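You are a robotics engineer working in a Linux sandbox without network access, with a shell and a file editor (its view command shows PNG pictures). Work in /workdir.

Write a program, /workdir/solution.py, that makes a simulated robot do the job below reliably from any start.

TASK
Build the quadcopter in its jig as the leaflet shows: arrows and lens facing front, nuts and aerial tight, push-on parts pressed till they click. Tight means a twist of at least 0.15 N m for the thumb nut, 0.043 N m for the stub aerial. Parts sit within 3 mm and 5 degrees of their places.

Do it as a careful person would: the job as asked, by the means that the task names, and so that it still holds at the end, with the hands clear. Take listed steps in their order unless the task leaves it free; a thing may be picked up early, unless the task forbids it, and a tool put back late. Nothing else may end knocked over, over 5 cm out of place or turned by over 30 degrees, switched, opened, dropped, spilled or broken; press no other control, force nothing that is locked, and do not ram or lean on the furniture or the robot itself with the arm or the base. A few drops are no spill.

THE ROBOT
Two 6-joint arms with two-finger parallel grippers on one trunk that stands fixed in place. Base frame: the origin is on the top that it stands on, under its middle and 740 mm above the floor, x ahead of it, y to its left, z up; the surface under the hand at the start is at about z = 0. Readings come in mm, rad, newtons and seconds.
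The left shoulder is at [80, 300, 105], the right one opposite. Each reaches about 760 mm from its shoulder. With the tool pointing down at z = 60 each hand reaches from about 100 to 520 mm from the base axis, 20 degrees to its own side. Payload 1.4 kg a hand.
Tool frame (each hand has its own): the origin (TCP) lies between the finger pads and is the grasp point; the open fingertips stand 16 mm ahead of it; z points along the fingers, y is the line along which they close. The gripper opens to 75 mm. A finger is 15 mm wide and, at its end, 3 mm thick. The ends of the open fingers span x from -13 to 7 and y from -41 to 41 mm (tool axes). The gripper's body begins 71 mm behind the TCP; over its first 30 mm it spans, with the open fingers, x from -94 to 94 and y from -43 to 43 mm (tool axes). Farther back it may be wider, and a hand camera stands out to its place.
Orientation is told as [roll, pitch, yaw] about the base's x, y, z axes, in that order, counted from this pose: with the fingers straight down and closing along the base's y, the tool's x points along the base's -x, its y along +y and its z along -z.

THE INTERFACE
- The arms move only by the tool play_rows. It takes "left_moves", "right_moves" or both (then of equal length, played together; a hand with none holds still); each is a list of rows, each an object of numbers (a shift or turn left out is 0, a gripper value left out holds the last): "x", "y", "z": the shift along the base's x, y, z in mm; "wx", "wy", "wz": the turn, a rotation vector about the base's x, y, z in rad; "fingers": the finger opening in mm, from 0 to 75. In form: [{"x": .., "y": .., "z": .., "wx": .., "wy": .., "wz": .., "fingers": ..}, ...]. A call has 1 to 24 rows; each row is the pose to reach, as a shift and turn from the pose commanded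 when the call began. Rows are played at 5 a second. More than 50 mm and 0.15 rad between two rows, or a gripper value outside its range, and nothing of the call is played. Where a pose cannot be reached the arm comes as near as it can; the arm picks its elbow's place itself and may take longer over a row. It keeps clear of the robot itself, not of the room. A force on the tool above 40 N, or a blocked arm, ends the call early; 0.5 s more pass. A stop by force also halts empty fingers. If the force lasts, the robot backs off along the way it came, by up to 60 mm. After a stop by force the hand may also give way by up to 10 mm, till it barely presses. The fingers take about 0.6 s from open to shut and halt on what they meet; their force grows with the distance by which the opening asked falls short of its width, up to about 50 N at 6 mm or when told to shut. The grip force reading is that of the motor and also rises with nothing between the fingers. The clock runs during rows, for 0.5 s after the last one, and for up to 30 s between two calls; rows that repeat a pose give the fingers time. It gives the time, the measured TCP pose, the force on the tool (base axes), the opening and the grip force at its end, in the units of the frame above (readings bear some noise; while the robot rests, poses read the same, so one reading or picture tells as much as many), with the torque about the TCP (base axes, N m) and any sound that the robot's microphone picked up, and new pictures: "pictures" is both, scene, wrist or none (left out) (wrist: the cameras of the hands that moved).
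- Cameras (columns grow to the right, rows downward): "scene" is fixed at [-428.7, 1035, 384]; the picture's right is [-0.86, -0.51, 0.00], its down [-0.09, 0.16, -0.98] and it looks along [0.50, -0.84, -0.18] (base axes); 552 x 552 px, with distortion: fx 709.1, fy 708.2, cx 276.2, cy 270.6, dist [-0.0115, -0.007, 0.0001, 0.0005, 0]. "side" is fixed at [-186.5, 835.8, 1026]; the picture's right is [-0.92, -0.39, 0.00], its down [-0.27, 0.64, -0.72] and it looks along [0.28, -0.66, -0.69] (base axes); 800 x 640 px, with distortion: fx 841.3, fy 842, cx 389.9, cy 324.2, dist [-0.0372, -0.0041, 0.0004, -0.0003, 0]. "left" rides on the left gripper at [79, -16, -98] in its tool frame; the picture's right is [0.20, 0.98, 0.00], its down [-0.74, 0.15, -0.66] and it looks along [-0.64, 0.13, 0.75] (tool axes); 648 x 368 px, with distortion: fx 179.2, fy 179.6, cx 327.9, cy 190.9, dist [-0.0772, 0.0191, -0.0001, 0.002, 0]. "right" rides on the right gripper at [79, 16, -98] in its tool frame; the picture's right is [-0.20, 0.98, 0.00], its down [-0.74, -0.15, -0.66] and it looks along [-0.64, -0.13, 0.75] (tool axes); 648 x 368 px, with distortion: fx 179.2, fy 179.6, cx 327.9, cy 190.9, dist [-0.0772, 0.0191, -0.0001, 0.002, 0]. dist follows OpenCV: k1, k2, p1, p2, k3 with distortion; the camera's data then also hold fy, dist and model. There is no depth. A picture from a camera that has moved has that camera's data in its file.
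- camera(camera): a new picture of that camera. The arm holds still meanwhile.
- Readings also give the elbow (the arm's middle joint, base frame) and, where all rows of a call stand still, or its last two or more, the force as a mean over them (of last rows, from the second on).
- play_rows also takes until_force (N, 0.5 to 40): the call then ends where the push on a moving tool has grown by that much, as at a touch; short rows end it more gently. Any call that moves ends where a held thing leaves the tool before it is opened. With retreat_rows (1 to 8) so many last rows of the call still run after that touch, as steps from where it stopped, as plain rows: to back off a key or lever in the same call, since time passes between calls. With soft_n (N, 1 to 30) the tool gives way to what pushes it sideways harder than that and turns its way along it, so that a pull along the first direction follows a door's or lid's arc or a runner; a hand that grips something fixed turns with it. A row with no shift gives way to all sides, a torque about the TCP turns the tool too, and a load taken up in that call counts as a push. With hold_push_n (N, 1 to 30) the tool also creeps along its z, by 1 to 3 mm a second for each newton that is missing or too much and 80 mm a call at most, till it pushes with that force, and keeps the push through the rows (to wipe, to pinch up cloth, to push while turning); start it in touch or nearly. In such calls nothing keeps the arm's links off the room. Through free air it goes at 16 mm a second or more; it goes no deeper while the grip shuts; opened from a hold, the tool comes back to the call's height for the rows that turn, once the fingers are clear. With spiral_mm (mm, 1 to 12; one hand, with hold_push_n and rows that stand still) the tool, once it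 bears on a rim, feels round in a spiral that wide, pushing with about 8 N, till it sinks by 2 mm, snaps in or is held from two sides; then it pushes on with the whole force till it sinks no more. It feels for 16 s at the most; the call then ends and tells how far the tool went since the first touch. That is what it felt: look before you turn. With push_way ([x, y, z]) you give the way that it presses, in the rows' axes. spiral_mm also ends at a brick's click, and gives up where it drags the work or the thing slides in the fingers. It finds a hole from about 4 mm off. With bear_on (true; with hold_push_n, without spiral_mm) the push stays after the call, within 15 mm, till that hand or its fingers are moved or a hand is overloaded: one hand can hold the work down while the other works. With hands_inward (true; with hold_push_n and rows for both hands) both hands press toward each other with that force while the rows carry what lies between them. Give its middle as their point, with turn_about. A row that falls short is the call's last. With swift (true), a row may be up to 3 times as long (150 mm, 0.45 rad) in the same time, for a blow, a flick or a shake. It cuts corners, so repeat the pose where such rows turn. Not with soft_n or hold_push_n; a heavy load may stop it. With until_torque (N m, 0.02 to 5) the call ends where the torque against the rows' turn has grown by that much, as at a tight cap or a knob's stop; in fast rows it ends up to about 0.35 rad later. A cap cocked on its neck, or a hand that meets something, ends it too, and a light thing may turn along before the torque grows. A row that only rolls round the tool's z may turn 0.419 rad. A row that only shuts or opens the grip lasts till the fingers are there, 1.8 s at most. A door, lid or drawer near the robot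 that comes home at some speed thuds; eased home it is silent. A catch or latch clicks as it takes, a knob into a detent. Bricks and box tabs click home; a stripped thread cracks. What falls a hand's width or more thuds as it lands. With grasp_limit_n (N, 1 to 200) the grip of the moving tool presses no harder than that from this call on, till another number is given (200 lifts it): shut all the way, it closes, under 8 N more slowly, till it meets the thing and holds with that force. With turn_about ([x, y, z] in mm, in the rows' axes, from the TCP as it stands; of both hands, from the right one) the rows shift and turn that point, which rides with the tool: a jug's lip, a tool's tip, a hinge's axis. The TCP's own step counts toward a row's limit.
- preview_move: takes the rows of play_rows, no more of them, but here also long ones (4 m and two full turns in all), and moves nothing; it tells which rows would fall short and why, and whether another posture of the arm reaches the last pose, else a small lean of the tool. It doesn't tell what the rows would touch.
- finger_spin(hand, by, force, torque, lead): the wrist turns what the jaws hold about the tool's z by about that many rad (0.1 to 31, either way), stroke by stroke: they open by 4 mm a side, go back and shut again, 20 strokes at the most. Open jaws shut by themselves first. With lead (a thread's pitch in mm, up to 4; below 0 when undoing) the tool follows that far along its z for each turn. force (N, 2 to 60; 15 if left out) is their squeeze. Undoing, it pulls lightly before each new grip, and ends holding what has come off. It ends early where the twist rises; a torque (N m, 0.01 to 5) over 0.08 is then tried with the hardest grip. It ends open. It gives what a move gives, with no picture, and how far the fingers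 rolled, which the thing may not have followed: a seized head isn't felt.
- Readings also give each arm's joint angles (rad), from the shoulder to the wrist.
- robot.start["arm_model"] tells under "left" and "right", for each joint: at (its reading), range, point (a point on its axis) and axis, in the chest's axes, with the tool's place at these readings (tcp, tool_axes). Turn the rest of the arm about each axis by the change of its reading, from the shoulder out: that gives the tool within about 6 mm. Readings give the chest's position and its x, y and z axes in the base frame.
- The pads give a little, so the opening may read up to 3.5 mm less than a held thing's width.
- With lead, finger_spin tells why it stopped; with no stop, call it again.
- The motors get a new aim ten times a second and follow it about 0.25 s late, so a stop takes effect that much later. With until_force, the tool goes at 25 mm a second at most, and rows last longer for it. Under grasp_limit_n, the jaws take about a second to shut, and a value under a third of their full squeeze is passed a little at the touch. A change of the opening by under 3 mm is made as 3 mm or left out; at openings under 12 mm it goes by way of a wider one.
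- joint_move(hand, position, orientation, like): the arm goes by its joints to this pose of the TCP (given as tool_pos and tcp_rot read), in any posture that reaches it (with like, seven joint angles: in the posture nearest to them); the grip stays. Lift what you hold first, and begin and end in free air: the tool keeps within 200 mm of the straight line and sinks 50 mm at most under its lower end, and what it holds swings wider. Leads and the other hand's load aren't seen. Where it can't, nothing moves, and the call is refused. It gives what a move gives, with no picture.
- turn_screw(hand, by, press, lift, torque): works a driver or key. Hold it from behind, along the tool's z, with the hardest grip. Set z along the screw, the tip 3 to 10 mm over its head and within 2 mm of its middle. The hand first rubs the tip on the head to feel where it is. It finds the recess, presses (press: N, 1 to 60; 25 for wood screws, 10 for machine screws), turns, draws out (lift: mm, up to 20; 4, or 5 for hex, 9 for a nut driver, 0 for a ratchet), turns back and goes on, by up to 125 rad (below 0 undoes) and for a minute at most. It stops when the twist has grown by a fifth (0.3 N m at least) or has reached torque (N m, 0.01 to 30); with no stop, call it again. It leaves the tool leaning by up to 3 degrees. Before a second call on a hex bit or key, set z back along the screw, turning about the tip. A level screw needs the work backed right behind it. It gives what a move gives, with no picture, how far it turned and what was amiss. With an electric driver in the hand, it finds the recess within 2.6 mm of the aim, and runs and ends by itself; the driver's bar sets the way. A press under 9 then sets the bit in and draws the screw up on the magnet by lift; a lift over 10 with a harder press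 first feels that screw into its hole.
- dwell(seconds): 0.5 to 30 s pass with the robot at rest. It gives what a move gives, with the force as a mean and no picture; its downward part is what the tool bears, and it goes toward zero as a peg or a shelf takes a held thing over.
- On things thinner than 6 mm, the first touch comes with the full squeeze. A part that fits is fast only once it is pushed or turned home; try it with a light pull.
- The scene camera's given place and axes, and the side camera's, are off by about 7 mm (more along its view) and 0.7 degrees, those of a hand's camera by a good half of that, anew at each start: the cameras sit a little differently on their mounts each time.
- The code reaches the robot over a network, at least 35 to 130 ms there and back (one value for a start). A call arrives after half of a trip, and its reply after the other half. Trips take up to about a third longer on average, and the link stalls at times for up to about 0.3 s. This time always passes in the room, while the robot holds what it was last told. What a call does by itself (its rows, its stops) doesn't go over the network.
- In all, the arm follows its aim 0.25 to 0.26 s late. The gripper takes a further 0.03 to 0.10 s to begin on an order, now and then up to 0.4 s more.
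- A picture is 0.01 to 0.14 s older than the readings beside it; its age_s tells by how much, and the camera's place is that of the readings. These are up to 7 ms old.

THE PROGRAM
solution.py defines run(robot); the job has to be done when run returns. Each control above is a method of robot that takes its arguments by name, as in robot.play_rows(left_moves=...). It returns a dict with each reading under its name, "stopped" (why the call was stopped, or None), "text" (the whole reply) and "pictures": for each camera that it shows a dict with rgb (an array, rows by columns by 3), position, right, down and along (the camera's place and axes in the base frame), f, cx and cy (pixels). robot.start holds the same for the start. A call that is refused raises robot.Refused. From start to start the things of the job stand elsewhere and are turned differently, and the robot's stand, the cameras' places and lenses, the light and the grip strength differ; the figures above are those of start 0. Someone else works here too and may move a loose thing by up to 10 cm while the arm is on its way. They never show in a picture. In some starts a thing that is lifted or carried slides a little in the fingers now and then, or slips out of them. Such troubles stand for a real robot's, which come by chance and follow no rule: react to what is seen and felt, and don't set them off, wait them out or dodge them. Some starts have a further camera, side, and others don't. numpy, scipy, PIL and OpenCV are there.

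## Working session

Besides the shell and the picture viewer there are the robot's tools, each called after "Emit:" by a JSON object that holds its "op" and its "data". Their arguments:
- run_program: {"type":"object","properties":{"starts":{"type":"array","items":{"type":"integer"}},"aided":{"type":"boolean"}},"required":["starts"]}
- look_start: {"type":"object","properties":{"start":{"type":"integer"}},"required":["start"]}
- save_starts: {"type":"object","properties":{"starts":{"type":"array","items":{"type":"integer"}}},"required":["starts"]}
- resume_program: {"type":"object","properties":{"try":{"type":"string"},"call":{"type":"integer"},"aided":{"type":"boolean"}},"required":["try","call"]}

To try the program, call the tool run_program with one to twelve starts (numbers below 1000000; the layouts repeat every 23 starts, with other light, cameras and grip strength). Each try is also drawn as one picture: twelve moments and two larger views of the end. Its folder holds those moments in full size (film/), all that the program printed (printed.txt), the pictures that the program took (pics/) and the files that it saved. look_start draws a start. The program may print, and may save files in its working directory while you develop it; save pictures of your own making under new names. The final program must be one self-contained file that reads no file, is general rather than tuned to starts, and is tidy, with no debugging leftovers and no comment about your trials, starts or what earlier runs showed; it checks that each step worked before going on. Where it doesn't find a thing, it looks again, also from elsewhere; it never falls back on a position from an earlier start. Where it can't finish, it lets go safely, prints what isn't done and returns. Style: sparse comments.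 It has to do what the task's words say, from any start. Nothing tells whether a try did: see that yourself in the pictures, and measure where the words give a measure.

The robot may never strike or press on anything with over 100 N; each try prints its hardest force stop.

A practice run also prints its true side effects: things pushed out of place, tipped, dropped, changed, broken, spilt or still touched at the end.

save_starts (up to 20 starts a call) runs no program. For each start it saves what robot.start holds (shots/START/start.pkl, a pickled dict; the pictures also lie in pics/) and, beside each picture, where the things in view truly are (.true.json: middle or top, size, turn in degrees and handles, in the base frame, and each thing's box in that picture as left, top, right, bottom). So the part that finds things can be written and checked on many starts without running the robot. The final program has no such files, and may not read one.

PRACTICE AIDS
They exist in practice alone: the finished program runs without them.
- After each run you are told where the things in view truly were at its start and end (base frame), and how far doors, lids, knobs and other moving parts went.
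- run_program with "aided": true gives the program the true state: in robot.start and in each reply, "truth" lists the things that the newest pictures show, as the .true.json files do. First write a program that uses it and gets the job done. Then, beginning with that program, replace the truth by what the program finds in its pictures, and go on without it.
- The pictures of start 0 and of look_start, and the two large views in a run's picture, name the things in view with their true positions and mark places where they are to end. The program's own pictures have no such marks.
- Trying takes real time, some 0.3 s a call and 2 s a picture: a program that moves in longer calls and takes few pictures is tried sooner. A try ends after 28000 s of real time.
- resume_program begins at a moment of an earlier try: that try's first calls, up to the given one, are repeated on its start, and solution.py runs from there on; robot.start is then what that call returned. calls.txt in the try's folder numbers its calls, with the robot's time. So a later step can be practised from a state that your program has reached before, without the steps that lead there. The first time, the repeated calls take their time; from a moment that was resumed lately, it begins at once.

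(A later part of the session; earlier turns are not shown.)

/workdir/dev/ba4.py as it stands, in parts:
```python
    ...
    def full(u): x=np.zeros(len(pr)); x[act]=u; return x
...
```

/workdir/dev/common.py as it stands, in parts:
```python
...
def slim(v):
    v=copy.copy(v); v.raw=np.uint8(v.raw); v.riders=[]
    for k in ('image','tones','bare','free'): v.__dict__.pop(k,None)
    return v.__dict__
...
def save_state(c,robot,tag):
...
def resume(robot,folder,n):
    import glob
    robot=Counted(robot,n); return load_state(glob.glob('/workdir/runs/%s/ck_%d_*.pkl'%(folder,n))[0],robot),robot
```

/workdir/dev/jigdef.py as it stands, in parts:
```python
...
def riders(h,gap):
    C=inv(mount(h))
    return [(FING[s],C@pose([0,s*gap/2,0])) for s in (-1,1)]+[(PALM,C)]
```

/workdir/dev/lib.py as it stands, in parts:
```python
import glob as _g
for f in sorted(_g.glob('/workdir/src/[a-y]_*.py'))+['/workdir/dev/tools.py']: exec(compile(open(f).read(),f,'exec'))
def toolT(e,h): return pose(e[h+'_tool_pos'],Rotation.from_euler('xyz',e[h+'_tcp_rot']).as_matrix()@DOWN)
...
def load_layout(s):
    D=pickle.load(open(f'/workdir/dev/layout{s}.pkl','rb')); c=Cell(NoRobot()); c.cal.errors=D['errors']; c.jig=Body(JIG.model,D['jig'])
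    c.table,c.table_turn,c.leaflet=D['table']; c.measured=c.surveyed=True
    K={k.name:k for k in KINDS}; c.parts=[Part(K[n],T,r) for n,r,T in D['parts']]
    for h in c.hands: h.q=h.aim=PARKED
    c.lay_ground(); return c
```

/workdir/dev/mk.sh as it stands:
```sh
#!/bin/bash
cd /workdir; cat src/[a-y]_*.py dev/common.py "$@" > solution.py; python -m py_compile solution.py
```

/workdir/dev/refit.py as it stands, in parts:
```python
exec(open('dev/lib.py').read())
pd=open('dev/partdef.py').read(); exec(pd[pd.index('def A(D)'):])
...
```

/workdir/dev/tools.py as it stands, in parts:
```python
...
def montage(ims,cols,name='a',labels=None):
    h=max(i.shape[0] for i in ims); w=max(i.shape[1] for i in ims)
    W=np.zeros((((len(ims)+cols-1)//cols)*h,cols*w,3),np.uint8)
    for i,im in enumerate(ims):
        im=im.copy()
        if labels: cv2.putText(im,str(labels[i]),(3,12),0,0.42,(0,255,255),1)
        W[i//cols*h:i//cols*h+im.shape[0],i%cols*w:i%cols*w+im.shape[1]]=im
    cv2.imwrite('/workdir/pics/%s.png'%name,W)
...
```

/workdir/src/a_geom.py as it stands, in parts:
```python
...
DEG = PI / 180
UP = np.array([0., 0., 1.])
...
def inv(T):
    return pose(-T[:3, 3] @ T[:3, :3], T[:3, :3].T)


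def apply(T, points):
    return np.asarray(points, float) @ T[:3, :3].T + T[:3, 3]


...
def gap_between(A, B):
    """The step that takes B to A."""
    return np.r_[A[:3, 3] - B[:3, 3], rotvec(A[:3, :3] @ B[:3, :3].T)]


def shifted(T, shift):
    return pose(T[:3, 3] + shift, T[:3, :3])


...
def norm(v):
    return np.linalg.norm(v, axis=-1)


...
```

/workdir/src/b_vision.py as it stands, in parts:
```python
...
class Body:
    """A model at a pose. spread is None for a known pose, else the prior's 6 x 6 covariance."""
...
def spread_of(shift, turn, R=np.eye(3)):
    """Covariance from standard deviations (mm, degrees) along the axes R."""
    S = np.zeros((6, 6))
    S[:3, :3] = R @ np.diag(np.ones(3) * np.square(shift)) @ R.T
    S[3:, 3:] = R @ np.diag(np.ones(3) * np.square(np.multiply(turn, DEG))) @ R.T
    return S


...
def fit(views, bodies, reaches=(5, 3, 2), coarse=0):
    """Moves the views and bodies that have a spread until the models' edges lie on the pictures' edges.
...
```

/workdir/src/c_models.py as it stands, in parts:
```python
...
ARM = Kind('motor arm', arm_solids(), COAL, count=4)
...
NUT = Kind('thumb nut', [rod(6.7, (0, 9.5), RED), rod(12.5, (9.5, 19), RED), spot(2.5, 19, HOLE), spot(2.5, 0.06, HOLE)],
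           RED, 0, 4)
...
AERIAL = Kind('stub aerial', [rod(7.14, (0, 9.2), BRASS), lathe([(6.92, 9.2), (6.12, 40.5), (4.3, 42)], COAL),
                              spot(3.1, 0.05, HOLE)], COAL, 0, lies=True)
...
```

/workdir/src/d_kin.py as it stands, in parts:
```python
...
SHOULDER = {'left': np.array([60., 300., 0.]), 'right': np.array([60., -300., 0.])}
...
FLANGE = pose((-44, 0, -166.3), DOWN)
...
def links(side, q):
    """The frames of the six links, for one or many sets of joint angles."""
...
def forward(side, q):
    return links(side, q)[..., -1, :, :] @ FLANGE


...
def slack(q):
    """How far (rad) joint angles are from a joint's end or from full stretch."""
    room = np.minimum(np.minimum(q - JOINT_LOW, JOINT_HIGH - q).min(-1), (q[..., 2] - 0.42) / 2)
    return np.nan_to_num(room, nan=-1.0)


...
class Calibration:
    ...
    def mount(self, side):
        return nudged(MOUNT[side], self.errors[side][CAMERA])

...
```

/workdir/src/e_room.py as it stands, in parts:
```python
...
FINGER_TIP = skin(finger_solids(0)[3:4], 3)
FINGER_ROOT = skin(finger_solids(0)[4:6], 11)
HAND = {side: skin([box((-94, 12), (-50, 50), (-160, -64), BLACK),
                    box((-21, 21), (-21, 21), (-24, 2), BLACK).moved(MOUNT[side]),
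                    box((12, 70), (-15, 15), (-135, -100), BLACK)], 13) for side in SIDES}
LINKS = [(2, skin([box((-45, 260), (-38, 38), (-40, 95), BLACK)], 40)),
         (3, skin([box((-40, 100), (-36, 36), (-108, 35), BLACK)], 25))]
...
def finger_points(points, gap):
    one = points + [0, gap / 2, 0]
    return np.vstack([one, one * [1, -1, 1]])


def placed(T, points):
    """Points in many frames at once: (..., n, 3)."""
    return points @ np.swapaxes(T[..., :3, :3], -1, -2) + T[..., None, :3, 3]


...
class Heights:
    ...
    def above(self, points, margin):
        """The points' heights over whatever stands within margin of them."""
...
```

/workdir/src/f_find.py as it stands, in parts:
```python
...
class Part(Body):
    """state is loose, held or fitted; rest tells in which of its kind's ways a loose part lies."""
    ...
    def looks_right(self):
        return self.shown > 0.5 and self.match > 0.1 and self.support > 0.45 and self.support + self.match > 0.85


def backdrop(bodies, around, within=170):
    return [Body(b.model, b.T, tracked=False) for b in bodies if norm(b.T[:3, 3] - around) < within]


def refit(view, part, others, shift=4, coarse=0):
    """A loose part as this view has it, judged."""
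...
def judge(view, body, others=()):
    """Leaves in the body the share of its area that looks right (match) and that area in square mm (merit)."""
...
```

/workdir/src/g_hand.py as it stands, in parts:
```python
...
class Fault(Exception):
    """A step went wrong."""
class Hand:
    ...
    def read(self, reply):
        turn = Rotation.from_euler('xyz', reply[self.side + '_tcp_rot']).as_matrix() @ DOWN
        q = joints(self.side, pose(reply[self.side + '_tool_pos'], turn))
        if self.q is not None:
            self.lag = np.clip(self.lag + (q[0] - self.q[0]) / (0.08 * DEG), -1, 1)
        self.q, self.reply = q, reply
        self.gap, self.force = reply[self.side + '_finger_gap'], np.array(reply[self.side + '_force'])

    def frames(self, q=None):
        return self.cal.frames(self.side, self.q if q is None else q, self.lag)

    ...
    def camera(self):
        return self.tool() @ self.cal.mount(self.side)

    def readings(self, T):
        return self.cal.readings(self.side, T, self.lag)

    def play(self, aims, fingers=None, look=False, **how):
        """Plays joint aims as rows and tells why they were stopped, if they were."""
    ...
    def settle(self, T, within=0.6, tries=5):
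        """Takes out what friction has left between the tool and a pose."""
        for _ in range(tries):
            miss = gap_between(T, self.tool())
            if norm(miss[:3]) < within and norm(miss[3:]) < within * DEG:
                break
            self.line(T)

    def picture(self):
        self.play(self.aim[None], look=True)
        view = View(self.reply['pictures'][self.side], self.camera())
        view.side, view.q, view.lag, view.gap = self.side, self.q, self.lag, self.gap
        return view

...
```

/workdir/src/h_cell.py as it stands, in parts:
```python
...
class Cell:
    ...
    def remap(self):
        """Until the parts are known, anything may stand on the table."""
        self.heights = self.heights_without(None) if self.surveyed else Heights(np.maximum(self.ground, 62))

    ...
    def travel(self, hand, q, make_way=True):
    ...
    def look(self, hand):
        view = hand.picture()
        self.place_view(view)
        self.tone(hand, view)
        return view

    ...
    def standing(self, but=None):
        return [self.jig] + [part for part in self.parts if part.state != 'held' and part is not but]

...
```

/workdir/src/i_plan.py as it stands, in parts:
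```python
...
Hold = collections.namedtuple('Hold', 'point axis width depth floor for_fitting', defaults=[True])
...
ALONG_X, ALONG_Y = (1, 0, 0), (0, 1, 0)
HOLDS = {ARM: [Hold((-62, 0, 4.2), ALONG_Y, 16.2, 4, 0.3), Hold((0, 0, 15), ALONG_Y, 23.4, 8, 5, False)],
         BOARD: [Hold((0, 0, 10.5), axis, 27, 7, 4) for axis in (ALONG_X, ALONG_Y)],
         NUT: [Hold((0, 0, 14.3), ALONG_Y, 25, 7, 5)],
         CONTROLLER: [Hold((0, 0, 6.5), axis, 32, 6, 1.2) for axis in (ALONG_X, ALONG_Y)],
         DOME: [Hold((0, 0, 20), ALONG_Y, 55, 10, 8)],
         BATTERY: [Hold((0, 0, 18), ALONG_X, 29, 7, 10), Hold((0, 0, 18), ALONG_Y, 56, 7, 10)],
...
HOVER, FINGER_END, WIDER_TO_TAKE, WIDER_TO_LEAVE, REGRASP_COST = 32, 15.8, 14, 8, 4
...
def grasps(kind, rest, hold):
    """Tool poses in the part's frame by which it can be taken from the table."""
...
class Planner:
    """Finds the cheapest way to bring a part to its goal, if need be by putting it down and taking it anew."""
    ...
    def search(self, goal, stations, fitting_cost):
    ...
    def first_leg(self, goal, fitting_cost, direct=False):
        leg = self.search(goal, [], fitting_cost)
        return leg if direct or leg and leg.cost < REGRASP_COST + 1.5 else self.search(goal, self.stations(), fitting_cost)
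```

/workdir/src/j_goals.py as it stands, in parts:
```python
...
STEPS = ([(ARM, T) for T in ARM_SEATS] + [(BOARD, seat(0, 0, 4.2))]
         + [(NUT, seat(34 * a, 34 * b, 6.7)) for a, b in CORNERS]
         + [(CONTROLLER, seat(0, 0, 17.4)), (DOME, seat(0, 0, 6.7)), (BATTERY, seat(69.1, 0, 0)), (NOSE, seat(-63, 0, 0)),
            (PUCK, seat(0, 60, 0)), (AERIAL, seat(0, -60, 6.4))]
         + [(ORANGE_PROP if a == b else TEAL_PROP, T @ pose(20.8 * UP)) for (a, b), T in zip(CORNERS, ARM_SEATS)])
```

View /workdir/start0/pics/000_side.png

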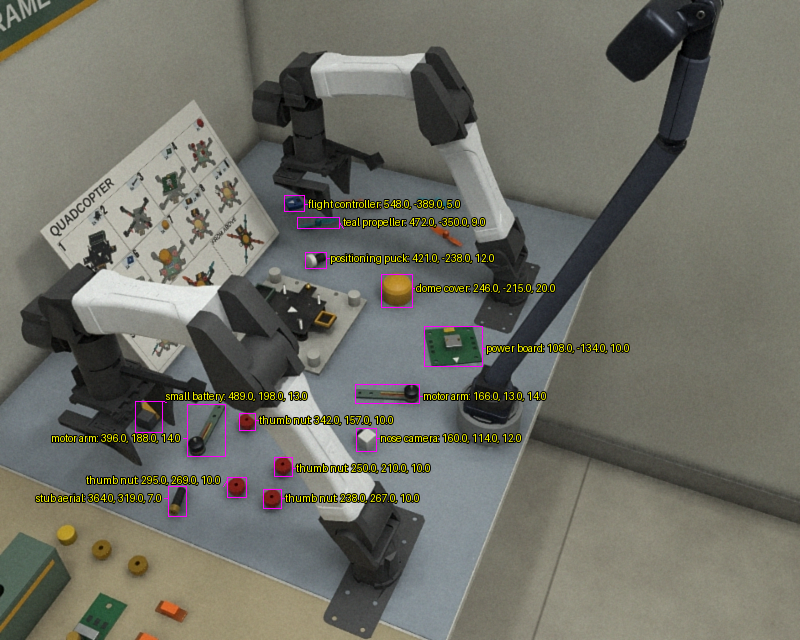

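```bash
cd /workdir && cat > /tmp/q.py <<'E'
exec(open('dev/lib.py').read())
Q=pickle.load(open('runs/013_start0/q.pkl','rb'))
import re
cnt=collections.Counter(re.sub(r'[-\d.]+','#',t)[:260] for _,t in Q)
for k,v in cnt.most_common(12): print(v,k)
print([t for _,t in Q if 'short' in t][:3])
E
python /tmp/q.py; python - <<'E'
import json,glob
d=json.load(open(glob.glob('/workdir/shots/0/pics/*side.true.json')[0]))
print(d.keys())
for t in d['things']: print(t)
E
```

```text
93 every row is in reach
13 left hand would fall short: row # (row #: the arm would meet the robot's body; short by # mm and # rad; no clear posture reaches the last pose from here; it does with the tool turned by [#, #, #] rad about the base axes)
9 left hand would fall short: row #, #, #, # (row #: the arm would meet the robot's body; short by # mm and # rad; no clear posture reaches the last pose from here; it does with the tool turned by [#, #, #] rad about the base axes)
7 left hand would fall short: row #, #, # (row #: the arm would meet the robot's body; short by # mm and # rad; no clear posture reaches the last pose from here; it does with the tool turned by [#, #, #] rad about the base axes)
7 left hand would fall short: row #, #, #, #, #, #, #, #, #, #, #, #, #, #, #, #, # (row #: the arm would meet the robot's body; short by # mm and # rad; no clear posture reaches the last pose from here)
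7 left hand would fall short: row #, #, #, #, #, # (row #: the arm would meet the robot's body; short by # mm and # rad; no clear posture reaches the last pose from here)
7 left hand would fall short: row #, #, #, #, #, #, #, #, #, #, # (row #: the arm would meet the robot's body; short by # mm and # rad; no clear posture reaches the last pose from here)
6 left hand would fall short: row #, # (row #: the arm would meet the robot's body; short by # mm and # rad; no clear posture reaches the last pose from here; it does with the tool turned by [#, #, #] rad about the base axes)
6 left hand would fall short: row #, # (row #: the arm would meet the robot's body; short by # mm and # rad; no clear posture reaches the last pose from here)
6 left hand would fall short: row #, #, #, #, #, #, #, #, #, #, #, #, #, #, #, #, # (row #: joint # at its end (# is at the shoulder); short by # mm and # rad; no clear posture reaches the last pose from here)
6 left hand would fall short: row #, #, #, #, #, # (row #: the arm would meet the robot's body; short by # mm and # rad; no clear posture reaches the last pose from here; it does with the tool turned by [#, #, #] rad about the base axes)
6 left hand would fall short: row #, #, #, #, #, #, #, #, #, #, #, #, # (row #: the arm would meet the robot's body; short by # mm and # rad; no clear posture reaches the last pose from here)
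["left hand would fall short: row 23, 24 (row 23: the arm would meet the robot's body; short by 4.0 mm and 0.0 rad; no clear posture reaches the last pose from here; it does with the tool turned by [0.14, 0.209, -0.052] rad about the base axes)", "left hand would fall short: row 21, 22, 23, 24 (row 21: the arm would meet the robot's body; short by 4.0 mm and 0.0 rad; no clear posture reaches the last pose from here; it does with the tool turned by [-0.262, -0.035, -0.017] rad about the base axes)", "left hand would fall short: row 23, 24 (row 23: the arm would meet the robot's body; short by 6.0 mm and 0.0 rad; no clear posture reaches the last pose from here)"]
dict_keys(['time_s', 'things'])
{'name': 'motor arm', 'centre': [304.0, 113.0, 14.0], 'size': [102.0, 25.0, 28.0], 'yaw': -177.0, 'tilt': 0, 'foot_top_z': [0.0, 28.0]}
{'name': 'motor arm', 'centre': [166.0, 13.0, 14.0], 'size': [102.0, 25.0, 28.0], 'yaw': -161.0, 'tilt': 0, 'foot_top_z': [0.0, 28.0], 'box': [355, 384, 419, 403]}
{'name': 'motor arm', 'centre': [453.0, 48.0, 14.0], 'size': [102.0, 25.0, 28.0], 'yaw': 169.0, 'tilt': 0, 'foot_top_z': [0.0, 28.0]}
{'name': 'motor arm', 'centre': [396.0, 188.0, 14.0], 'size': [102.0, 25.0, 28.0], 'yaw': 98.0, 'tilt': 0, 'foot_top_z': [0.0, 28.0], 'box': [187, 404, 225, 456]}
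{'name': 'power board', 'centre': [108.0, -134.0, 10.0], 'size': [86.0, 86.0, 19.0], 'yaw': -150.0, 'tilt': 0, 'foot_top_z': [0.0, 19.0], 'box': [424, 326, 482, 366]}
{'name': 'small battery', 'centre': [489.0, 198.0, 13.0], 'size': [56.0, 29.0, 26.0], 'yaw': 88.0, 'tilt': 0, 'foot_top_z': [0.0, 26.0], 'box': [135, 401, 162, 432]}
{'name': 'thumb nut', 'centre': [342.0, 157.0, 10.0], 'size': [25.0, 25.0, 19.0], 'yaw': -91.0, 'tilt': 0, 'foot_top_z': [0.0, 19.0], 'box': [239, 413, 255, 430]}
{'name': 'thumb nut', 'centre': [250.0, 210.0, 10.0], 'size': [25.0, 25.0, 19.0], 'yaw': -90.0, 'tilt': 0, 'foot_top_z': [0.0, 19.0], 'box': [274, 457, 292, 476]}
{'name': 'thumb nut', 'centre': [295.0, 269.0, 10.0], 'size': [25.0, 25.0, 19.0], 'yaw': -129.0, 'tilt': 0, 'foot_top_z': [0.0, 19.0], 'box': [227, 477, 246, 497]}
{'name': 'thumb nut', 'centre': [238.0, 267.0, 10.0], 'size': [25.0, 25.0, 19.0], 'yaw': -121.0, 'tilt': 0, 'foot_top_z': [0.0, 19.0], 'box': [263, 489, 281, 508]}
{'name': 'flight controller', 'centre': [548.0, -389.0, 5.0], 'size': [32.0, 32.0, 9.0], 'yaw': 136.0, 'tilt': 0, 'foot_top_z': [0.0, 9.0], 'box': [284, 195, 304, 211]}
{'name': 'dome cover', 'centre': [246.0, -215.0, 20.0], 'size': [55.0, 55.0, 40.0], 'yaw': -71.0, 'tilt': 0, 'foot_top_z': [0.0, 40.0], 'box': [381, 274, 412, 307]}
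{'name': 'nose camera', 'centre': [160.0, 114.0, 12.0], 'size': [22.0, 27.0, 24.0], 'yaw': 71.0, 'tilt': 0, 'foot_top_z': [0.0, 24.0], 'box': [356, 428, 376, 451]}
{'name': 'stub aerial', 'centre': [364.0, 319.0, 7.0], 'size': [15.0, 15.0, 42.0], 'yaw': -75.0, 'tilt': 92, 'foot_top_z': [-1.0, 15.0], 'box': [168, 486, 186, 516]}
{'name': 'positioning puck', 'centre': [421.0, -238.0, 12.0], 'size': [26.0, 26.0, 34.0], 'yaw': -117.0, 'tilt': 81, 'foot_top_z': [-4.0, 27.0], 'box': [305, 252, 326, 268]}
{'name': 'teal propeller', 'centre': [472.0, -350.0, 9.0], 'size': [88.0, 15.0, 17.0], 'yaw': -137.0, 'tilt': 0, 'foot_top_z': [0.0, 17.0], 'box': [297, 217, 339, 228]}
```

```bash
cd /workdir && cat > /tmp/q.py <<'E'
exec(open('dev/lib.py').read())
Q=pickle.load(open('runs/013_start0/q.pkl','rb'))
import re
ok,bad=[],[]
for k,(qs,t) in enumerate(Q):
    m=re.search(r'\(row (\d+): ([^;]*)',t)
    if 'every row' in t: ok+=[(k,q) for q in qs[8:]]
    elif m and 'body' in m.group(2) and int(m.group(1))>9:
        r=int(m.group(1))-1; ok+=[(k,q) for q in qs[8:r]]; bad.append((k,qs[r],qs[r-1]))
print(len(ok),len(bad),collections.Counter(re.search(r'\(row (\d+): ([^;]*)',t).group(2)[:25] for _,t in Q if '(row' in t))
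def pts(q):
    T=forward('left',q); return apply(T,np.vstack([finger_points(FINGER_TIP,45),finger_points(FINGER_ROOT,45)])),apply(T,HAND['left']),np.vstack([apply(links('left',q)[k],p) for k,p in LINKS[1:]])
import matplotlib; matplotlib.use('Agg'); import matplotlib.pyplot as plt
fig,ax=plt.subplots(2,2,figsize=(13,11))
for j,(o,sel) in enumerate(((SHOULDER['left'],lambda k:k<180),(np.zeros(3),lambda k:k>=180))):
    for k,q in ok:
        if sel(k):
            for p,cc in zip(pts(q),'gcy'):
                p=p-o; r=norm(p[:,:2]); m=(r<130)&(p[:,2]<260); ax[j,0].plot(r[m],p[m,2],',',color=cc)
                if j: ax[j,1].plot(p[m&(p[:,2]<100),0],p[m&(p[:,2]<100),1],',',color=cc)
    for k,q,_ in bad:
        if sel(k):
            P=[p-o for p in pts(q)]; 
            for p,cc in zip(P,'rmk'):
                r=norm(p[:,:2])+1000*(p[:,2]>200); i=r.argmin()
                if r[i]<=min(norm(x[x[:,2]<200,:2]).min(initial=1e4) for x in P)+1e-6: ax[j,0].plot(r[i],p[i,2],'o',color=cc); ax[j,1].plot(p[i,0],p[i,1],'o',color=cc)
    ax[j,1].axis('equal')
plt.savefig('pics/a.png',dpi=80)
E
python /tmp/q.py
```

```text
2622 114 Counter({'the arm would meet the ro': 156, 'joint 6 at its end (1 is ': 8, 'the arm would meet the ot': 2, 'joint 4 at its end (1 is ': 1})Traceback (most recent call last):
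  File "/tmp/q.py", line 13, in <module>
    import matplotlib; matplotlib.use('Agg'); import matplotlib.pyplot as plt
    ^^^^^^^^^^^^^^^^^
ModuleNotFoundError: No module named 'matplotlib'
```

```bash
cd /workdir && cat > dev/plot.py <<'E'
class Plot:
    def __init__(s,xr,yr,w=600,h=500,step=20):
        s.xr,s.yr,s.w,s.h=xr,yr,w,h; s.im=np.full((h,w,3),255,np.uint8)
        sx,sy=(step,step) if np.isscalar(step) else step
        for x in np.arange(np.ceil(xr[0]/sx)*sx,xr[1],sx): u=int(s.uv(x,0)[0]); cv2.line(s.im,(u,0),(u,h),(225,225,225)); cv2.putText(s.im,'%g'%x,(u+1,h-3),0,0.33,(0,0,0))
        for y in np.arange(np.ceil(yr[0]/sy)*sy,yr[1],sy): v=int(s.uv(0,y)[1]); cv2.line(s.im,(0,v),(w,v),(225,225,225)); cv2.putText(s.im,'%g'%y,(1,v-2),0,0.33,(0,0,0))
    def uv(s,x,y): return (np.asarray(x)-s.xr[0])/(s.xr[1]-s.xr[0])*s.w,(1-(np.asarray(y)-s.yr[0])/(s.yr[1]-s.yr[0]))*s.h
    def dots(s,x,y,c,r=0):
        u,v=s.uv(np.atleast_1d(x),np.atleast_1d(y)); m=(u>=0)&(u<s.w)&(v>=0)&(v<s.h)
        if r==0: s.im[v[m].astype(int),u[m].astype(int)]=c
        else:
            for a,b in zip(u[m],v[m]): cv2.circle(s.im,(int(a),int(b)),r,c,-1)
    def line(s,x,y,c): cv2.polylines(s.im,[np.int32(np.c_[s.uv(x,y)])],False,c,1,cv2.LINE_AA)
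E
sed -i "s#\['/workdir/dev/tools.py'\]#['/workdir/dev/tools.py','/workdir/dev/plot.py']#" dev/lib.py
python - <<'E'
s=open('/tmp/q.py').read()
s=s[:s.index('import matplotlib')]+'''
ims=[]
for j,(o,sel) in enumerate(((SHOULDER['left'],lambda k:k<180),(np.zeros(3),lambda k:k>=180))):
    A,B=Plot((0,140),(0,260)),Plot((-120,140),(-110,110))
    for k,q in ok:
        if sel(k):
            for p,cc in zip(pts(q),((0,160,0),(200,200,0),(0,200,200))):
                p=p-o; r=norm(p[:,:2]); A.dots(r,p[:,2],cc); m=p[:,2]<130; B.dots(p[m,0],p[m,1],cc)
    for k,q,_ in bad:
        if sel(k):
            P=[p-o for p in pts(q)]; 
            for p,cc in zip(P,((0,0,255),(255,0,255),(0,0,0))):
                r=norm(p[:,:2])+1000*(p[:,2]>200); i=r.argmin()
                if r[i]<=min(norm(x[x[:,2]<200,:2]).min(initial=1e4) for x in P)+1e-6: A.dots(r[i],p[i,2],cc,3); B.dots(p[i,0],p[i,1],cc,3)
    ims+=[A.im,B.im]
montage(ims,2)
'''
open('/tmp/q.py','w').write(s)
E
python /tmp/q.py
```

```text
2622 114 Counter({'the arm would meet the ro': 156, 'joint 6 at its end (1 is ': 8, 'the arm would meet the ot': 2, 'joint 4 at its end (1 is ': 1})
```

View /workdir/pics/a.png

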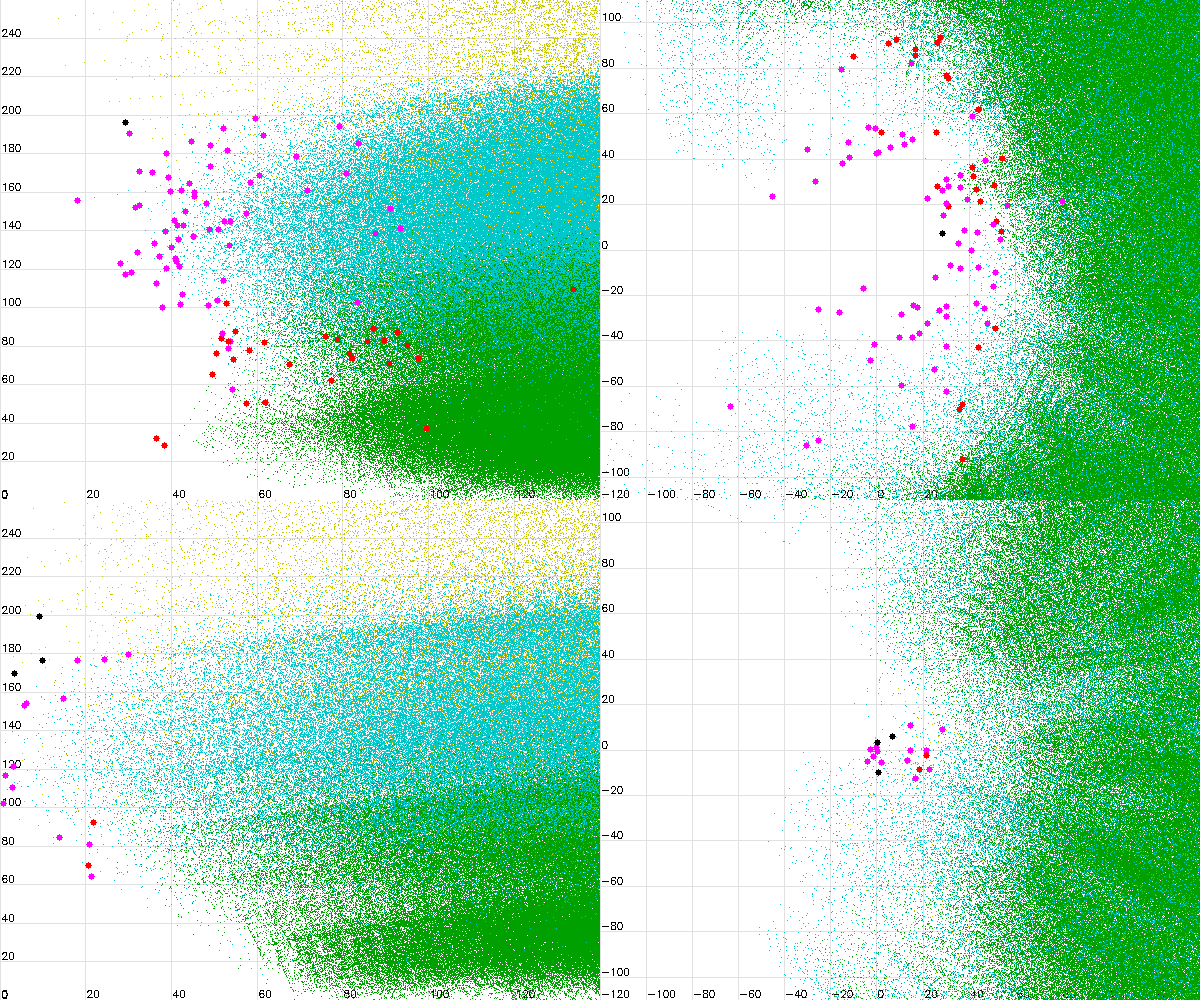

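```bash
cd /workdir && cat > /tmp/q2.py <<'E'
exec(open('/tmp/q.py').read().split('ims=[]')[0])
def seg(p,a,b):
    t=np.clip((p-a)@(b-a)/((b-a)@(b-a)),0,1); return norm(p-a-t[:,None]*(b-a)).min()
def feats(q):
    F=links('left',q); T=F[-1]@FLANGE; S=SHOULDER['left']
    out=[]
    for P in (np.vstack([finger_points(FINGER_TIP,45),finger_points(FINGER_ROOT,45)]),HAND['left']):
        p=apply(T,P); out+=[seg(p,S,S+60*UP),seg(p,F[1,:3,3],F[1,:3,3]-30*UP),seg(p,F[1,:3,3],F[2,:3,3]),seg(p,F[2,:3,3],F[3,:3,3])]
    return np.array(out)
O=np.array([feats(q) for k,q in ok if k<180]); print('ok min',O.min(0),np.percentile(O,1,axis=0))
B=[(k,feats(q),q) for k,q,_ in bad if k<180]
print(len(B))
for k,f,q in sorted(B,key=lambda b:-b[1][[0,1,2,4,5,6]].min())[:22]: print(k,f.round(),q)
m=np.array([f[[0,1,2,4,5,6]].min() for k,f,q in B]); print(np.percentile(m,[10,50,75,90]))
E
python /tmp/q2.py
```

```text
2622 114 Counter({'the arm would meet the ro': 156, 'joint 6 at its end (1 is ': 8, 'the arm would meet the ot': 2, 'joint 4 at its end (1 is ': 1})
ok min [ 41.93  32.93  36.25 149.66  48.97  24.37  24.37  59.93] [ 62.63  42.66  45.81 156.87  63.55  33.2   31.16  67.31]
96
50 [143. 115. 115. 164. 151. 118. 117.  74.] [-1.73 -0.05  2.21  1.2   1.16 -0.98]
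40 [100.  80.  81. 170. 126.  93.  92.  80.] [-0.9  -0.03  2.31  1.31  1.55 -1.38]
123 [100.  79.  80. 170. 114.  82.  80.  80.] [-1.38 -0.16  2.37  1.16  1.51 -0.59]
4 [ 99.  78.  84. 161. 112.  88.  89.  71.] [ 1.21 -0.03  2.36  1.28  1.07 -1.73]
117 [103.  77.  78. 169. 111.  78.  78.  79.] [-1.73 -0.26  2.4   1.13  1.38 -0.74]
177 [ 97.  75.  79. 170. 116.  88.  88.  80.] [ 1.22 -0.02  2.39  1.23  1.44  1.55]
35 [100.  81.  84. 161. 103.  75.  75.  71.] [ 2.02 -0.36  2.64  0.88  2.09 -1.  ]
144 [ 97.  74.  76. 170. 109.  79.  79.  80.] [ 1.82 -0.29  2.44  1.13  1.57 -1.21]
130 [ 92.  72.  73. 170.  99.  75.  75.  80.] [ 1.86 -0.38  2.54  1.04  1.65 -1.27]
39 [ 93.  72.  74. 168. 106.  77.  77.  78.] [ 0.99 -0.23  2.48  1.14  1.29  1.11]
174 [ 93.  72.  76. 170. 101.  74.  74.  80.] [-1.25 -0.19  2.44  1.08  1.57 -0.59]
150 [104.  85.  87. 168.  94.  71.  70.  78.] [ 1.04 -0.12  2.42  1.08  1.29 -0.65]
23 [ 92.  67.  67. 170. 105.  71.  71.  80.] [ 1.37 -0.5   2.51  1.14  1.56  1.52]
148 [ 89.  66.  68. 169.  98.  68.  68.  80.] [ 1.91 -0.3   2.47  1.08  1.74 -0.74]
1 [ 88.  65.  65. 169.  96.  67.  67.  79.] [-1.27 -0.57  2.58  1.06  1.74  1.69]
59 [ 88.  64.  64. 170.  96.  67.  67.  80.] [ 1.63 -0.54  2.56  1.09  1.59 -1.4 ]
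133 [100.  84.  89. 170. 106.  69.  63.  80.] [ 1.94 -0.1   2.4   1.1   1.7  -0.32]
172 [ 83.  62.  63. 168.  94.  66.  66.  78.] [ 1.12 -0.48  2.55  1.1   1.8   1.53]
109 [ 83.  61.  63. 166.  92.  65.  65.  76.] [ 1.13 -0.48  2.54  1.13  1.23 -1.61]
92 [ 82.  60.  62. 170.  96.  64.  64.  80.] [-1.42 -0.4   2.53  1.14  1.44  1.25]
127 [ 77.  59.  62. 166.  82.  60.  61.  77.] [-0.68 -0.25  2.55  1.01  1.9  -0.63]
26 [ 84.  58.  59. 170.  89.  60.  60.  80.] [-1.15 -0.68  2.62  1.05  1.46 -1.55]
[24.94 35.96 54.52 71.58]
```

```bash
cd /workdir && cat >> /tmp/q2.py <<'E'
print('----')
def low(q):
    p=apply(forward('left',q),finger_points(FINGER_TIP,45))-SHOULDER['left']; return p
for k,f,q in sorted(B,key=lambda b:-b[1][[0,1,2,4,5,6]].min())[:24]:
    p=low(q); print(k,forward('left',q)[:3,3]-SHOULDER['left'],p[p[:,2].argmin()],p[abs(p[:,1]).argmin()])
print('ok near')
n=0
for k,q in ok:
    if k<180:
        p=low(q); m=(abs(p[:,0])<60)&(p[:,2]<25)
        if m.any() and n<25: n+=1; print(k,p[m][abs(p[m][:,1]).argmin()],q)
E
python /tmp/q2.py | sed -n '/----/,$p'
```

```text
----
50 [   6.   -169.15   52.19] [  -7.14 -179.56   26.74] [  24.26 -145.36   46.86]
40 [  46.3  -121.18   40.71] [  57.38 -133.22   15.1 ] [ 62.85 -91.97  60.26]
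123 [   9.58 -122.35   41.05] [  -4.15 -139.98   20.47] [ 23.61 -97.27  30.92]
4 [  5.37 136.12  25.23] [  5.73 153.59   0.27] [ -3.92 107.71  19.31]
117 [ -17.93 -127.12   42.75] [ -38.78 -133.79   21.56] [   1.12 -106.97   60.26]
177 [-19.31 140.44  26.8 ] [-11.2 154.1   0.9] [-25.51 110.93  23.06]
35 [ 49.99 160.15  37.47] [ 50.54 139.6   15.09] [ 48.6  127.82  42.78]
144 [  6.36 139.34  37.86] [  3.79 162.74  18.64] [  9.08 110.58  53.37]
130 [ 16.16 141.58  27.7 ] [ 12.21 166.37  10.57] [ 20.95 111.84  40.66]
39 [ -7.21 140.42  43.62] [ -4.19 163.62  24.23] [ 18.44 111.51  47.52]
174 [  15.2  -119.5    28.07] [   3.41 -139.95    8.94] [ 24.96 -93.18  16.22]
150 [ 43.07 112.59  21.9 ] [ 60.47 119.38  -2.07] [ 14.55 103.4   16.37]
23 [-17.91 143.39  46.74] [ -8.59 167.42  30.65] [  5.11 114.23  58.09]
148 [ 14.12 134.35  42.13] [  0.69 113.93  24.08] [  3.69 105.14  52.77]
1 [  57.22 -134.81   31.59] [  56.36 -110.72   12.96] [  59.48 -103.01   39.3 ]
59 [ 38.31 135.65  40.23] [ 30.06 111.73  23.41] [ 41.16 104.65  50.54]
133 [ -9.54 122.13  31.28] [-28.92 106.97  13.45] [-21.46  98.16  16.73]
172 [ 53.58 121.91  28.83] [ 61.22 145.5   11.14] [65.34 89.62 46.96]
109 [ 43.13 125.34  31.88] [ 53.13 147.83  13.93] [40.64 94.14 41.68]
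92 [  79.07 -103.75   40.34] [  87.16 -126.62   22.03] [ 69.74 -75.8   54.74]
127 [  31.72 -126.39   27.69] [  32.   -103.99    7.16] [ 29.42 -94.67  35.72]
26 [  33.77 -138.73   36.4 ] [  21.01 -119.57   16.45] [  46.77 -103.64   46.86]
45 [   9.7  -152.42   28.38] [  17.21 -133.19    6.08] [   7.   -119.85   31.12]
57 [ 33.1  131.31  35.65] [ 50.98 143.24  14.18] [37.35 95.67 50.52]
ok near
1 [  59.08 -129.06   23.94] [-1.26 -0.48  2.51  1.05  1.74  1.7 ]
1 [  59.89 -121.41   24.44] [-1.27 -0.51  2.53  1.06  1.74  1.69]
1 [  57.85 -114.69   23.95] [-1.27 -0.54  2.56  1.06  1.74  1.69]
4 [  9.37 234.16  24.77] [ 1.31  0.21  1.99  1.36  1.03 -1.63]
4 [  9.67 227.39  23.27] [ 1.3   0.19  2.02  1.36  1.03 -1.64]
4 [  9.86 220.59  21.69] [ 1.29  0.17  2.05  1.35  1.03 -1.65]
4 [  9.93 213.75  20.02] [ 1.28  0.15  2.08  1.34  1.04 -1.66]
4 [  9.88 206.88  18.27] [ 1.28  0.13  2.11  1.33  1.04 -1.67]
4 [  9.71 199.98  16.44] [ 1.27  0.11  2.14  1.33  1.04 -1.67]
4 [  9.43 193.06  14.52] [ 1.26  0.09  2.17  1.32  1.05 -1.68]
4 [  9.02 186.12  12.52] [ 1.25  0.07  2.21  1.31  1.05 -1.69]
4 [  8.5  179.16  10.43] [ 1.24  0.05  2.24  1.3   1.05 -1.7 ]
4 [  7.86 172.19   8.26] [ 1.24  0.03  2.27  1.3   1.06 -1.7 ]
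4 [ -2.07 121.69  24.06] [ 1.23  0.01  2.3   1.29  1.06 -1.71]
4 [ -2.94 114.7   21.72] [ 1.22 -0.01  2.33  1.28  1.06 -1.72]
5 [ 58.07 114.72  23.97] [ 1.25 -0.46  2.53  0.94  1.76 -0.24]
5 [ 58.12 107.03  22.51] [ 1.26 -0.49  2.55  0.94  1.76 -0.23]
5 [ 54.1  101.33  22.45] [ 1.27 -0.51  2.58  0.95  1.76 -0.22]
7 [-13.92 206.23  24.68] [ 1.52 -0.15  2.28  0.94  1.21 -0.49]
7 [-12.47 199.29  23.85] [ 1.52 -0.17  2.31  0.93  1.21 -0.5 ]
7 [-10.61 192.26  24.13] [ 1.51 -0.2   2.34  0.93  1.21 -0.5 ]
7 [ -9.8  185.49  21.74] [ 1.5  -0.22  2.37  0.93  1.21 -0.51]
7 [ -7.62 178.38  23.01] [ 1.5  -0.25  2.4   0.93  1.2  -0.52]
7 [ -6.01 171.43  22.86] [ 1.49 -0.27  2.42  0.92  1.2  -0.52]
7 [-49.97 144.04  23.31] [ 1.49 -0.29  2.45  0.92  1.2  -0.53]
```

```bash
cd /workdir && python - <<'E'
s=open('src/i_plan.py').read()
s=s.replace("Hold((-62, 0, 4.2), ALONG_Y, 16.2, 4, 0.3)","Hold((-70, 0, 4.2), ALONG_Y, 16.2, 4, 0.3)")
open('src/i_plan.py','w').write(s)
s=open('src/g_hand.py').read()
s=s.replace('''    def picture(self):''','''    def fingers(self, gap, **how):
        self.play(np.array([self.aim] * 3), gap, **how)

    def picture(self):''')
open('src/g_hand.py','w').write(s)
E
cat > src/k_build.py <<'E'


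# ---------------------------------------------------------------- handling parts

class Handler:
    """Takes parts from the table and brings them to their places."""

    def __init__(self, cell):
        self.cell = cell

    def take(self, part, leg):
        cell, hand = self.cell, leg.hand
        part.T = leg.source
        hand.fingers(min(leg.hold.width + WIDER_TO_TAKE, 75))
        cell.travel(hand, hand.readings(shifted(part.T @ leg.grasp, HOVER * UP)))
        view = cell.look(hand)
        seen = refit(view, part, cell.standing(part), 4, 6)
        note('hover', view, seen, gap_between(seen.T, part.T), hand)
        if not seen.looks_right():
            raise Fault(f'the {part.kind.name} is not where it was')
        part.T = seen.T
        tool = part.T @ leg.grasp
        hand.line(shifted(tool, 6 * UP))
        hand.settle(shifted(tool, 6 * UP))
        hand.line(tool, 3, until_force=6)
        hand.settle(tool)
        hand.fingers(0)
        view = cell.look(hand)
        seen = refit(view, part, cell.standing(part), 3, 3)
        note('closed', view, seen, gap_between(seen.T, part.T), hand, gap_between(tool, hand.tool()))
        hand.load, hand.grip, part.state = part, inv(view.T) @ seen.T, 'held'
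        cell.remap()
        hand.line(shifted(hand.tool(), HOVER * UP))

    def sight(self, hand):
        """Where the held part truly is, and the correction to the hand's own reckoning."""
        cell = self.cell
        view = cell.look(hand)
        view.riders.append((hand.load.model, hand.grip))
        view.spread = spread_of(1.5, 0.3)
        scene = [Body(b.model, b.T, tracked=b is cell.jig) for b in cell.standing() if norm(b.T[:3, 3] - cell.jig.T[:3, 3]) < 200]
        fit([view], scene, (4, 2.5, 1.5))
        bias = view.T @ inv(hand.camera())
        note('jig', view, scene[0], gap_between(view.T, hand.camera()), np.sqrt(np.diag(view.doubt)) * np.repeat([1, 1 / DEG], 3))
        view.riders.pop()
        view.spread = None
        held = Part(hand.load.kind, view.T @ hand.grip)
        held.spread = spread_of((1, 0.5, 1), (0.5, 1, 0.5), (bias @ hand.tool())[:3, :3])
        fit([view], [held] + backdrop(scene, held.T[:3, 3]), (3, 2, 1.5))
        judge(view, held)
        note('held', view, held, gap_between(held.T, view.T @ hand.grip), np.sqrt(np.diag(held.doubt)) * np.repeat([1, 1 / DEG], 3))
        hand.grip = inv(view.T) @ held.T
        return bias

    def tool_for(self, hand, T, bias=np.eye(4)):
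        return inv(bias) @ T @ inv(self.cell.cal.mount(hand.side) @ hand.grip)

    def held_at(self, hand, bias):
        return bias @ hand.camera() @ hand.grip
E
cat >> dev/common.py <<'E'
NOTES=[]
def note(tag,*a):
    out=[tag]
    for x in a:
        if isinstance(x,View):
            NOTES.append((tag,slim(x),[(b.kind.name if hasattr(b,'kind') else 'jig',b.T) for b in a if isinstance(b,Body)])); out.append('#%d'%(len(NOTES)-1))
        elif isinstance(x,Body): out.append('sup %.2f ext %d'%(x.support,x.extent)+(' match %.2f shown %.2f'%(x.match,x.shown) if hasattr(x,'match') else ''))
        elif isinstance(x,Hand): out.append('gap %.1f F %s'%(x.gap,x.force.round(1)))
        elif isinstance(x,np.ndarray) and x.shape==(6,) and abs(x[3:]).max()<0.2 and (x<0).any(): out.append(str(np.r_[x[:3],x[3:]/DEG].round(1)))
        else: out.append(str(x))
    print(*out)
def dump_notes(): pickle.dump(NOTES,open('notes.pkl','wb'))
def upright(hand,tools): return np.where(tools[...,2,2]<-0.999,0,np.inf)
def best_leg(c,kind,goal):
    fc=upright if kind in (NUT,AERIAL) else (lambda h,t:0)
    legs=[(Planner(c,p).first_leg(goal,fc,True),p) for p in c.parts if p.kind is kind and p.state=='loose']
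    leg,p=min(legs,key=lambda l:l[0].cost if l[0] else 99)
    return Planner(c,p).first_leg(goal,fc),p
E
cat > dev/e5.py <<'E'
def run(robot):
    c,robot=resume(robot,'012_start0',71); H=Handler(c)
    try:
        for kind,T in STEPS[:2]:
            goal=c.jig.T@T; leg,p=best_leg(c,kind,goal); h=leg.hand
            print('==',kind.name,p.T[:2,3],h.side,leg.last,'tilt %.0f'%(np.arccos(min(1,-(leg.source@leg.grasp)[2,2]))/DEG))
            H.take(p,leg)
            c.travel(h,h.readings(H.tool_for(h,shifted(goal,30*UP))))
            bias=H.sight(h)
            A=H.tool_for(h,shifted(goal,23*UP),bias); h.line(A); h.settle(A,0.4)
            bias=H.sight(h); note('off',gap_between(H.held_at(h,bias),goal),h)
            A=H.tool_for(h,shifted(goal,23*UP),bias); h.settle(A,0.3)
            save_state(c,robot,'above')
            for z in (19,12,6,2,-2):
                st=h.line(H.tool_for(h,shifted(goal,z*UP),bias),2,until_force=8); note('z %d'%z,gap_between(H.held_at(h,bias),goal),h,st)
            print(h.reply['text'])
            bias=H.sight(h); note('off',gap_between(H.held_at(h,bias),goal),h)
            p.T=H.held_at(h,bias); p.state='fitted'; h.load=None
            h.fingers(leg.hold.width+8); h.line(shifted(h.tool(),35*UP)); c.remap(); c.look(h)
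    except Fault: traceback.print_exc(file=sys.stdout)
    dump_notes()
E
dev/mk.sh dev/e5.py
```

```text
(no output)
```

Emit:
{"op": "resume_program", "data": {"try": "012_start0", "call": 71}}

```text
start 0: the program crashed; ended at 162 s after 0 calls; force stops 0; side effects: none; picture: runs/014_start0/film.png
truly, at the start (base frame, mm): motor arm middle [304.0, 113.0, 14.0], turned -177.0 degrees; motor arm middle [166.0, 13.0, 14.0], turned -161.0 degrees; motor arm middle [453.0, 48.0, 14.0], turned 169.0 degrees; motor arm middle [396.0, 188.0, 14.0], turned 98.0 degrees; power board middle [108.0, -134.0, 10.0], turned -150.0 degrees; small battery middle [489.0, 198.0, 13.0], turned 88.0 degrees; thumb nut middle [342.0, 157.0, 10.0], turned -91.0 degrees; thumb nut middle [250.0, 210.0, 10.0], turned -90.0 degrees; thumb nut middle [295.0, 269.0, 10.0], turned -129.0 degrees; thumb nut middle [238.0, 267.0, 10.0], turned -121.0 degrees; flight controller middle [548.0, -389.0, 5.0], turned 136.0 degrees; dome cover middle [246.0, -215.0, 20.0], turned -71.0 degrees; nose camera middle [160.0, 114.0, 12.0], turned 71.0 degrees; stub aerial middle [364.0, 319.0, 7.0], turned -75.0 degrees; positioning puck middle [421.0, -238.0, 12.0], turned -117.0 degrees; teal propeller middle [472.0, -350.0, 9.0], turned -137.0 degrees
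truly, at the end (base frame, mm): motor arm middle [304.0, 113.0, 14.0], turned -177.0 degrees; motor arm middle [166.0, 13.0, 14.0], turned -161.0 degrees; motor arm middle [453.0, 48.0, 14.0], turned 169.0 degrees; motor arm middle [396.0, 188.0, 14.0], turned 98.0 degrees; power board middle [108.0, -134.0, 10.0], turned -150.0 degrees; small battery middle [489.0, 198.0, 13.0], turned 88.0 degrees; thumb nut middle [342.0, 157.0, 10.0], turned -91.0 degrees; thumb nut middle [250.0, 210.0, 10.0], turned -90.0 degrees; thumb nut middle [295.0, 269.0, 10.0], turned -129.0 degrees; thumb nut middle [238.0, 267.0, 10.0], turned -121.0 degrees; flight controller middle [548.0, -389.0, 5.0], turned 136.0 degrees; dome cover middle [246.0, -215.0, 20.0], turned -71.0 degrees; nose camera middle [160.0, 114.0, 12.0], turned 71.0 degrees; stub aerial middle [364.0, 319.0, 7.0], turned -75.0 degrees; positioning puck middle [421.0, -238.0, 12.0], turned -117.0 degrees; teal propeller middle [472.0, -350.0, 9.0], turned -137.0 degrees
Traceback (most recent call last):
  File "solution.py", line 1637, in run
    goal=c.jig.T@T; leg,p=best_leg(c,kind,goal); h=leg.hand
                                                   ^^^^^^^^
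AttributeError: 'NoneType' object has no attribute 'hand'
```

```bash
cd /workdir && cat > /tmp/d.py <<'E'
exec(open('dev/lib.py').read())
c=load_layout(0); p=[p for p in c.parts if p.kind is ARM][0]; P=Planner(c,p)
goal=c.jig.T@STEPS[0][1]; print(c.jig.T[:3,3])
hold=HOLDS[ARM][0]; G=grasps(ARM,0,hold)
for h in c.hands:
  for g in G:
    T=goal@g; q=h.readings(T); 
    if slack(q)<0: print(h.side,'unreach'); continue
    fr=h.frames(q); tool=fr[-1]@FLANGE; gap=hold.width+8
    print(h.side,'%.2f %.2f'%(slack(q),slack(h.readings(shifted(T,HOVER*UP)))),T[:3,2],'tips %.1f root %.1f hand %.1f'%(P.heights.above(placed(tool,finger_points(FINGER_TIP,gap)),2).min(),P.heights.above(placed(tool,finger_points(FINGER_ROOT,gap)),6).min(),P.heights.above(placed(tool,HAND[h.side]),6).min()),[P.heights.above(placed(fr[k],pp),6).min().round() for k,pp in LINKS])
E
python /tmp/d.py
```

```text
[378.34 -79.41  -0.  ]
left unreach
left 0.05 -1.00 [ 0.22  0.22 -0.95] tips 0.3 root 23.4 hand 53.6 [np.float64(155.0), np.float64(133.0)]
left 0.09 -1.00 [ 0.11  0.11 -0.99] tips 0.3 root 21.9 hand 61.0 [np.float64(161.0), np.float64(133.0)]
left 0.10 -1.00 [-0. -0. -1.] tips 0.3 root 19.6 hand 59.3 [np.float64(155.0), np.float64(138.0)]
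left 0.08 -1.00 [-0.11 -0.11 -0.99] tips -0.4 root 18.6 hand 59.7 [np.float64(163.0), np.float64(98.0)]
left 0.04 -1.00 [-0.22 -0.22 -0.95] tips -1.6 root 16.8 hand 60.5 [np.float64(156.0), np.float64(52.0)]
left unreach
left 0.01 -1.00 [-0.32 -0.32 -0.89] tips 0.3 root 16.6 hand 65.1 [np.float64(151.0), np.float64(140.0)]
left 0.06 -1.00 [-0.22 -0.22 -0.95] tips 0.3 root 18.2 hand 60.7 [np.float64(162.0), np.float64(134.0)]
left 0.09 -1.00 [-0.11 -0.11 -0.99] tips 0.3 root 19.2 hand 61.0 [np.float64(161.0), np.float64(144.0)]
left 0.09 -1.00 [-0. -0. -1.] tips 0.3 root 19.6 hand 59.3 [np.float64(153.0), np.float64(128.0)]
left 0.06 -1.00 [ 0.11  0.11 -0.99] tips 0.4 root 21.2 hand 46.7 [np.float64(144.0), np.float64(135.0)]
left 0.01 -1.00 [ 0.22  0.22 -0.95] tips 0.4 root 12.0 hand 32.5 [np.float64(135.0), np.float64(113.0)]
left unreach
right 0.65 0.60 [ 0.32  0.32 -0.89] tips 0.3 root 24.5 hand 48.0 [np.float64(152.0), np.float64(137.0)]
right 0.53 0.48 [ 0.22  0.22 -0.95] tips 0.3 root 23.4 hand 53.6 [np.float64(157.0), np.float64(140.0)]
right 0.39 0.31 [ 0.11  0.11 -0.99] tips 0.3 root 21.9 hand 61.0 [np.float64(151.0), np.float64(144.0)]
right 0.14 -0.03 [-0. -0. -1.] tips 0.3 root 19.6 hand 59.3 [np.float64(148.0), np.float64(128.0)]
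right unreach
right unreach
right unreach
right unreach
right unreach
right unreach
right unreach
right unreach
right unreach
right unreach
```

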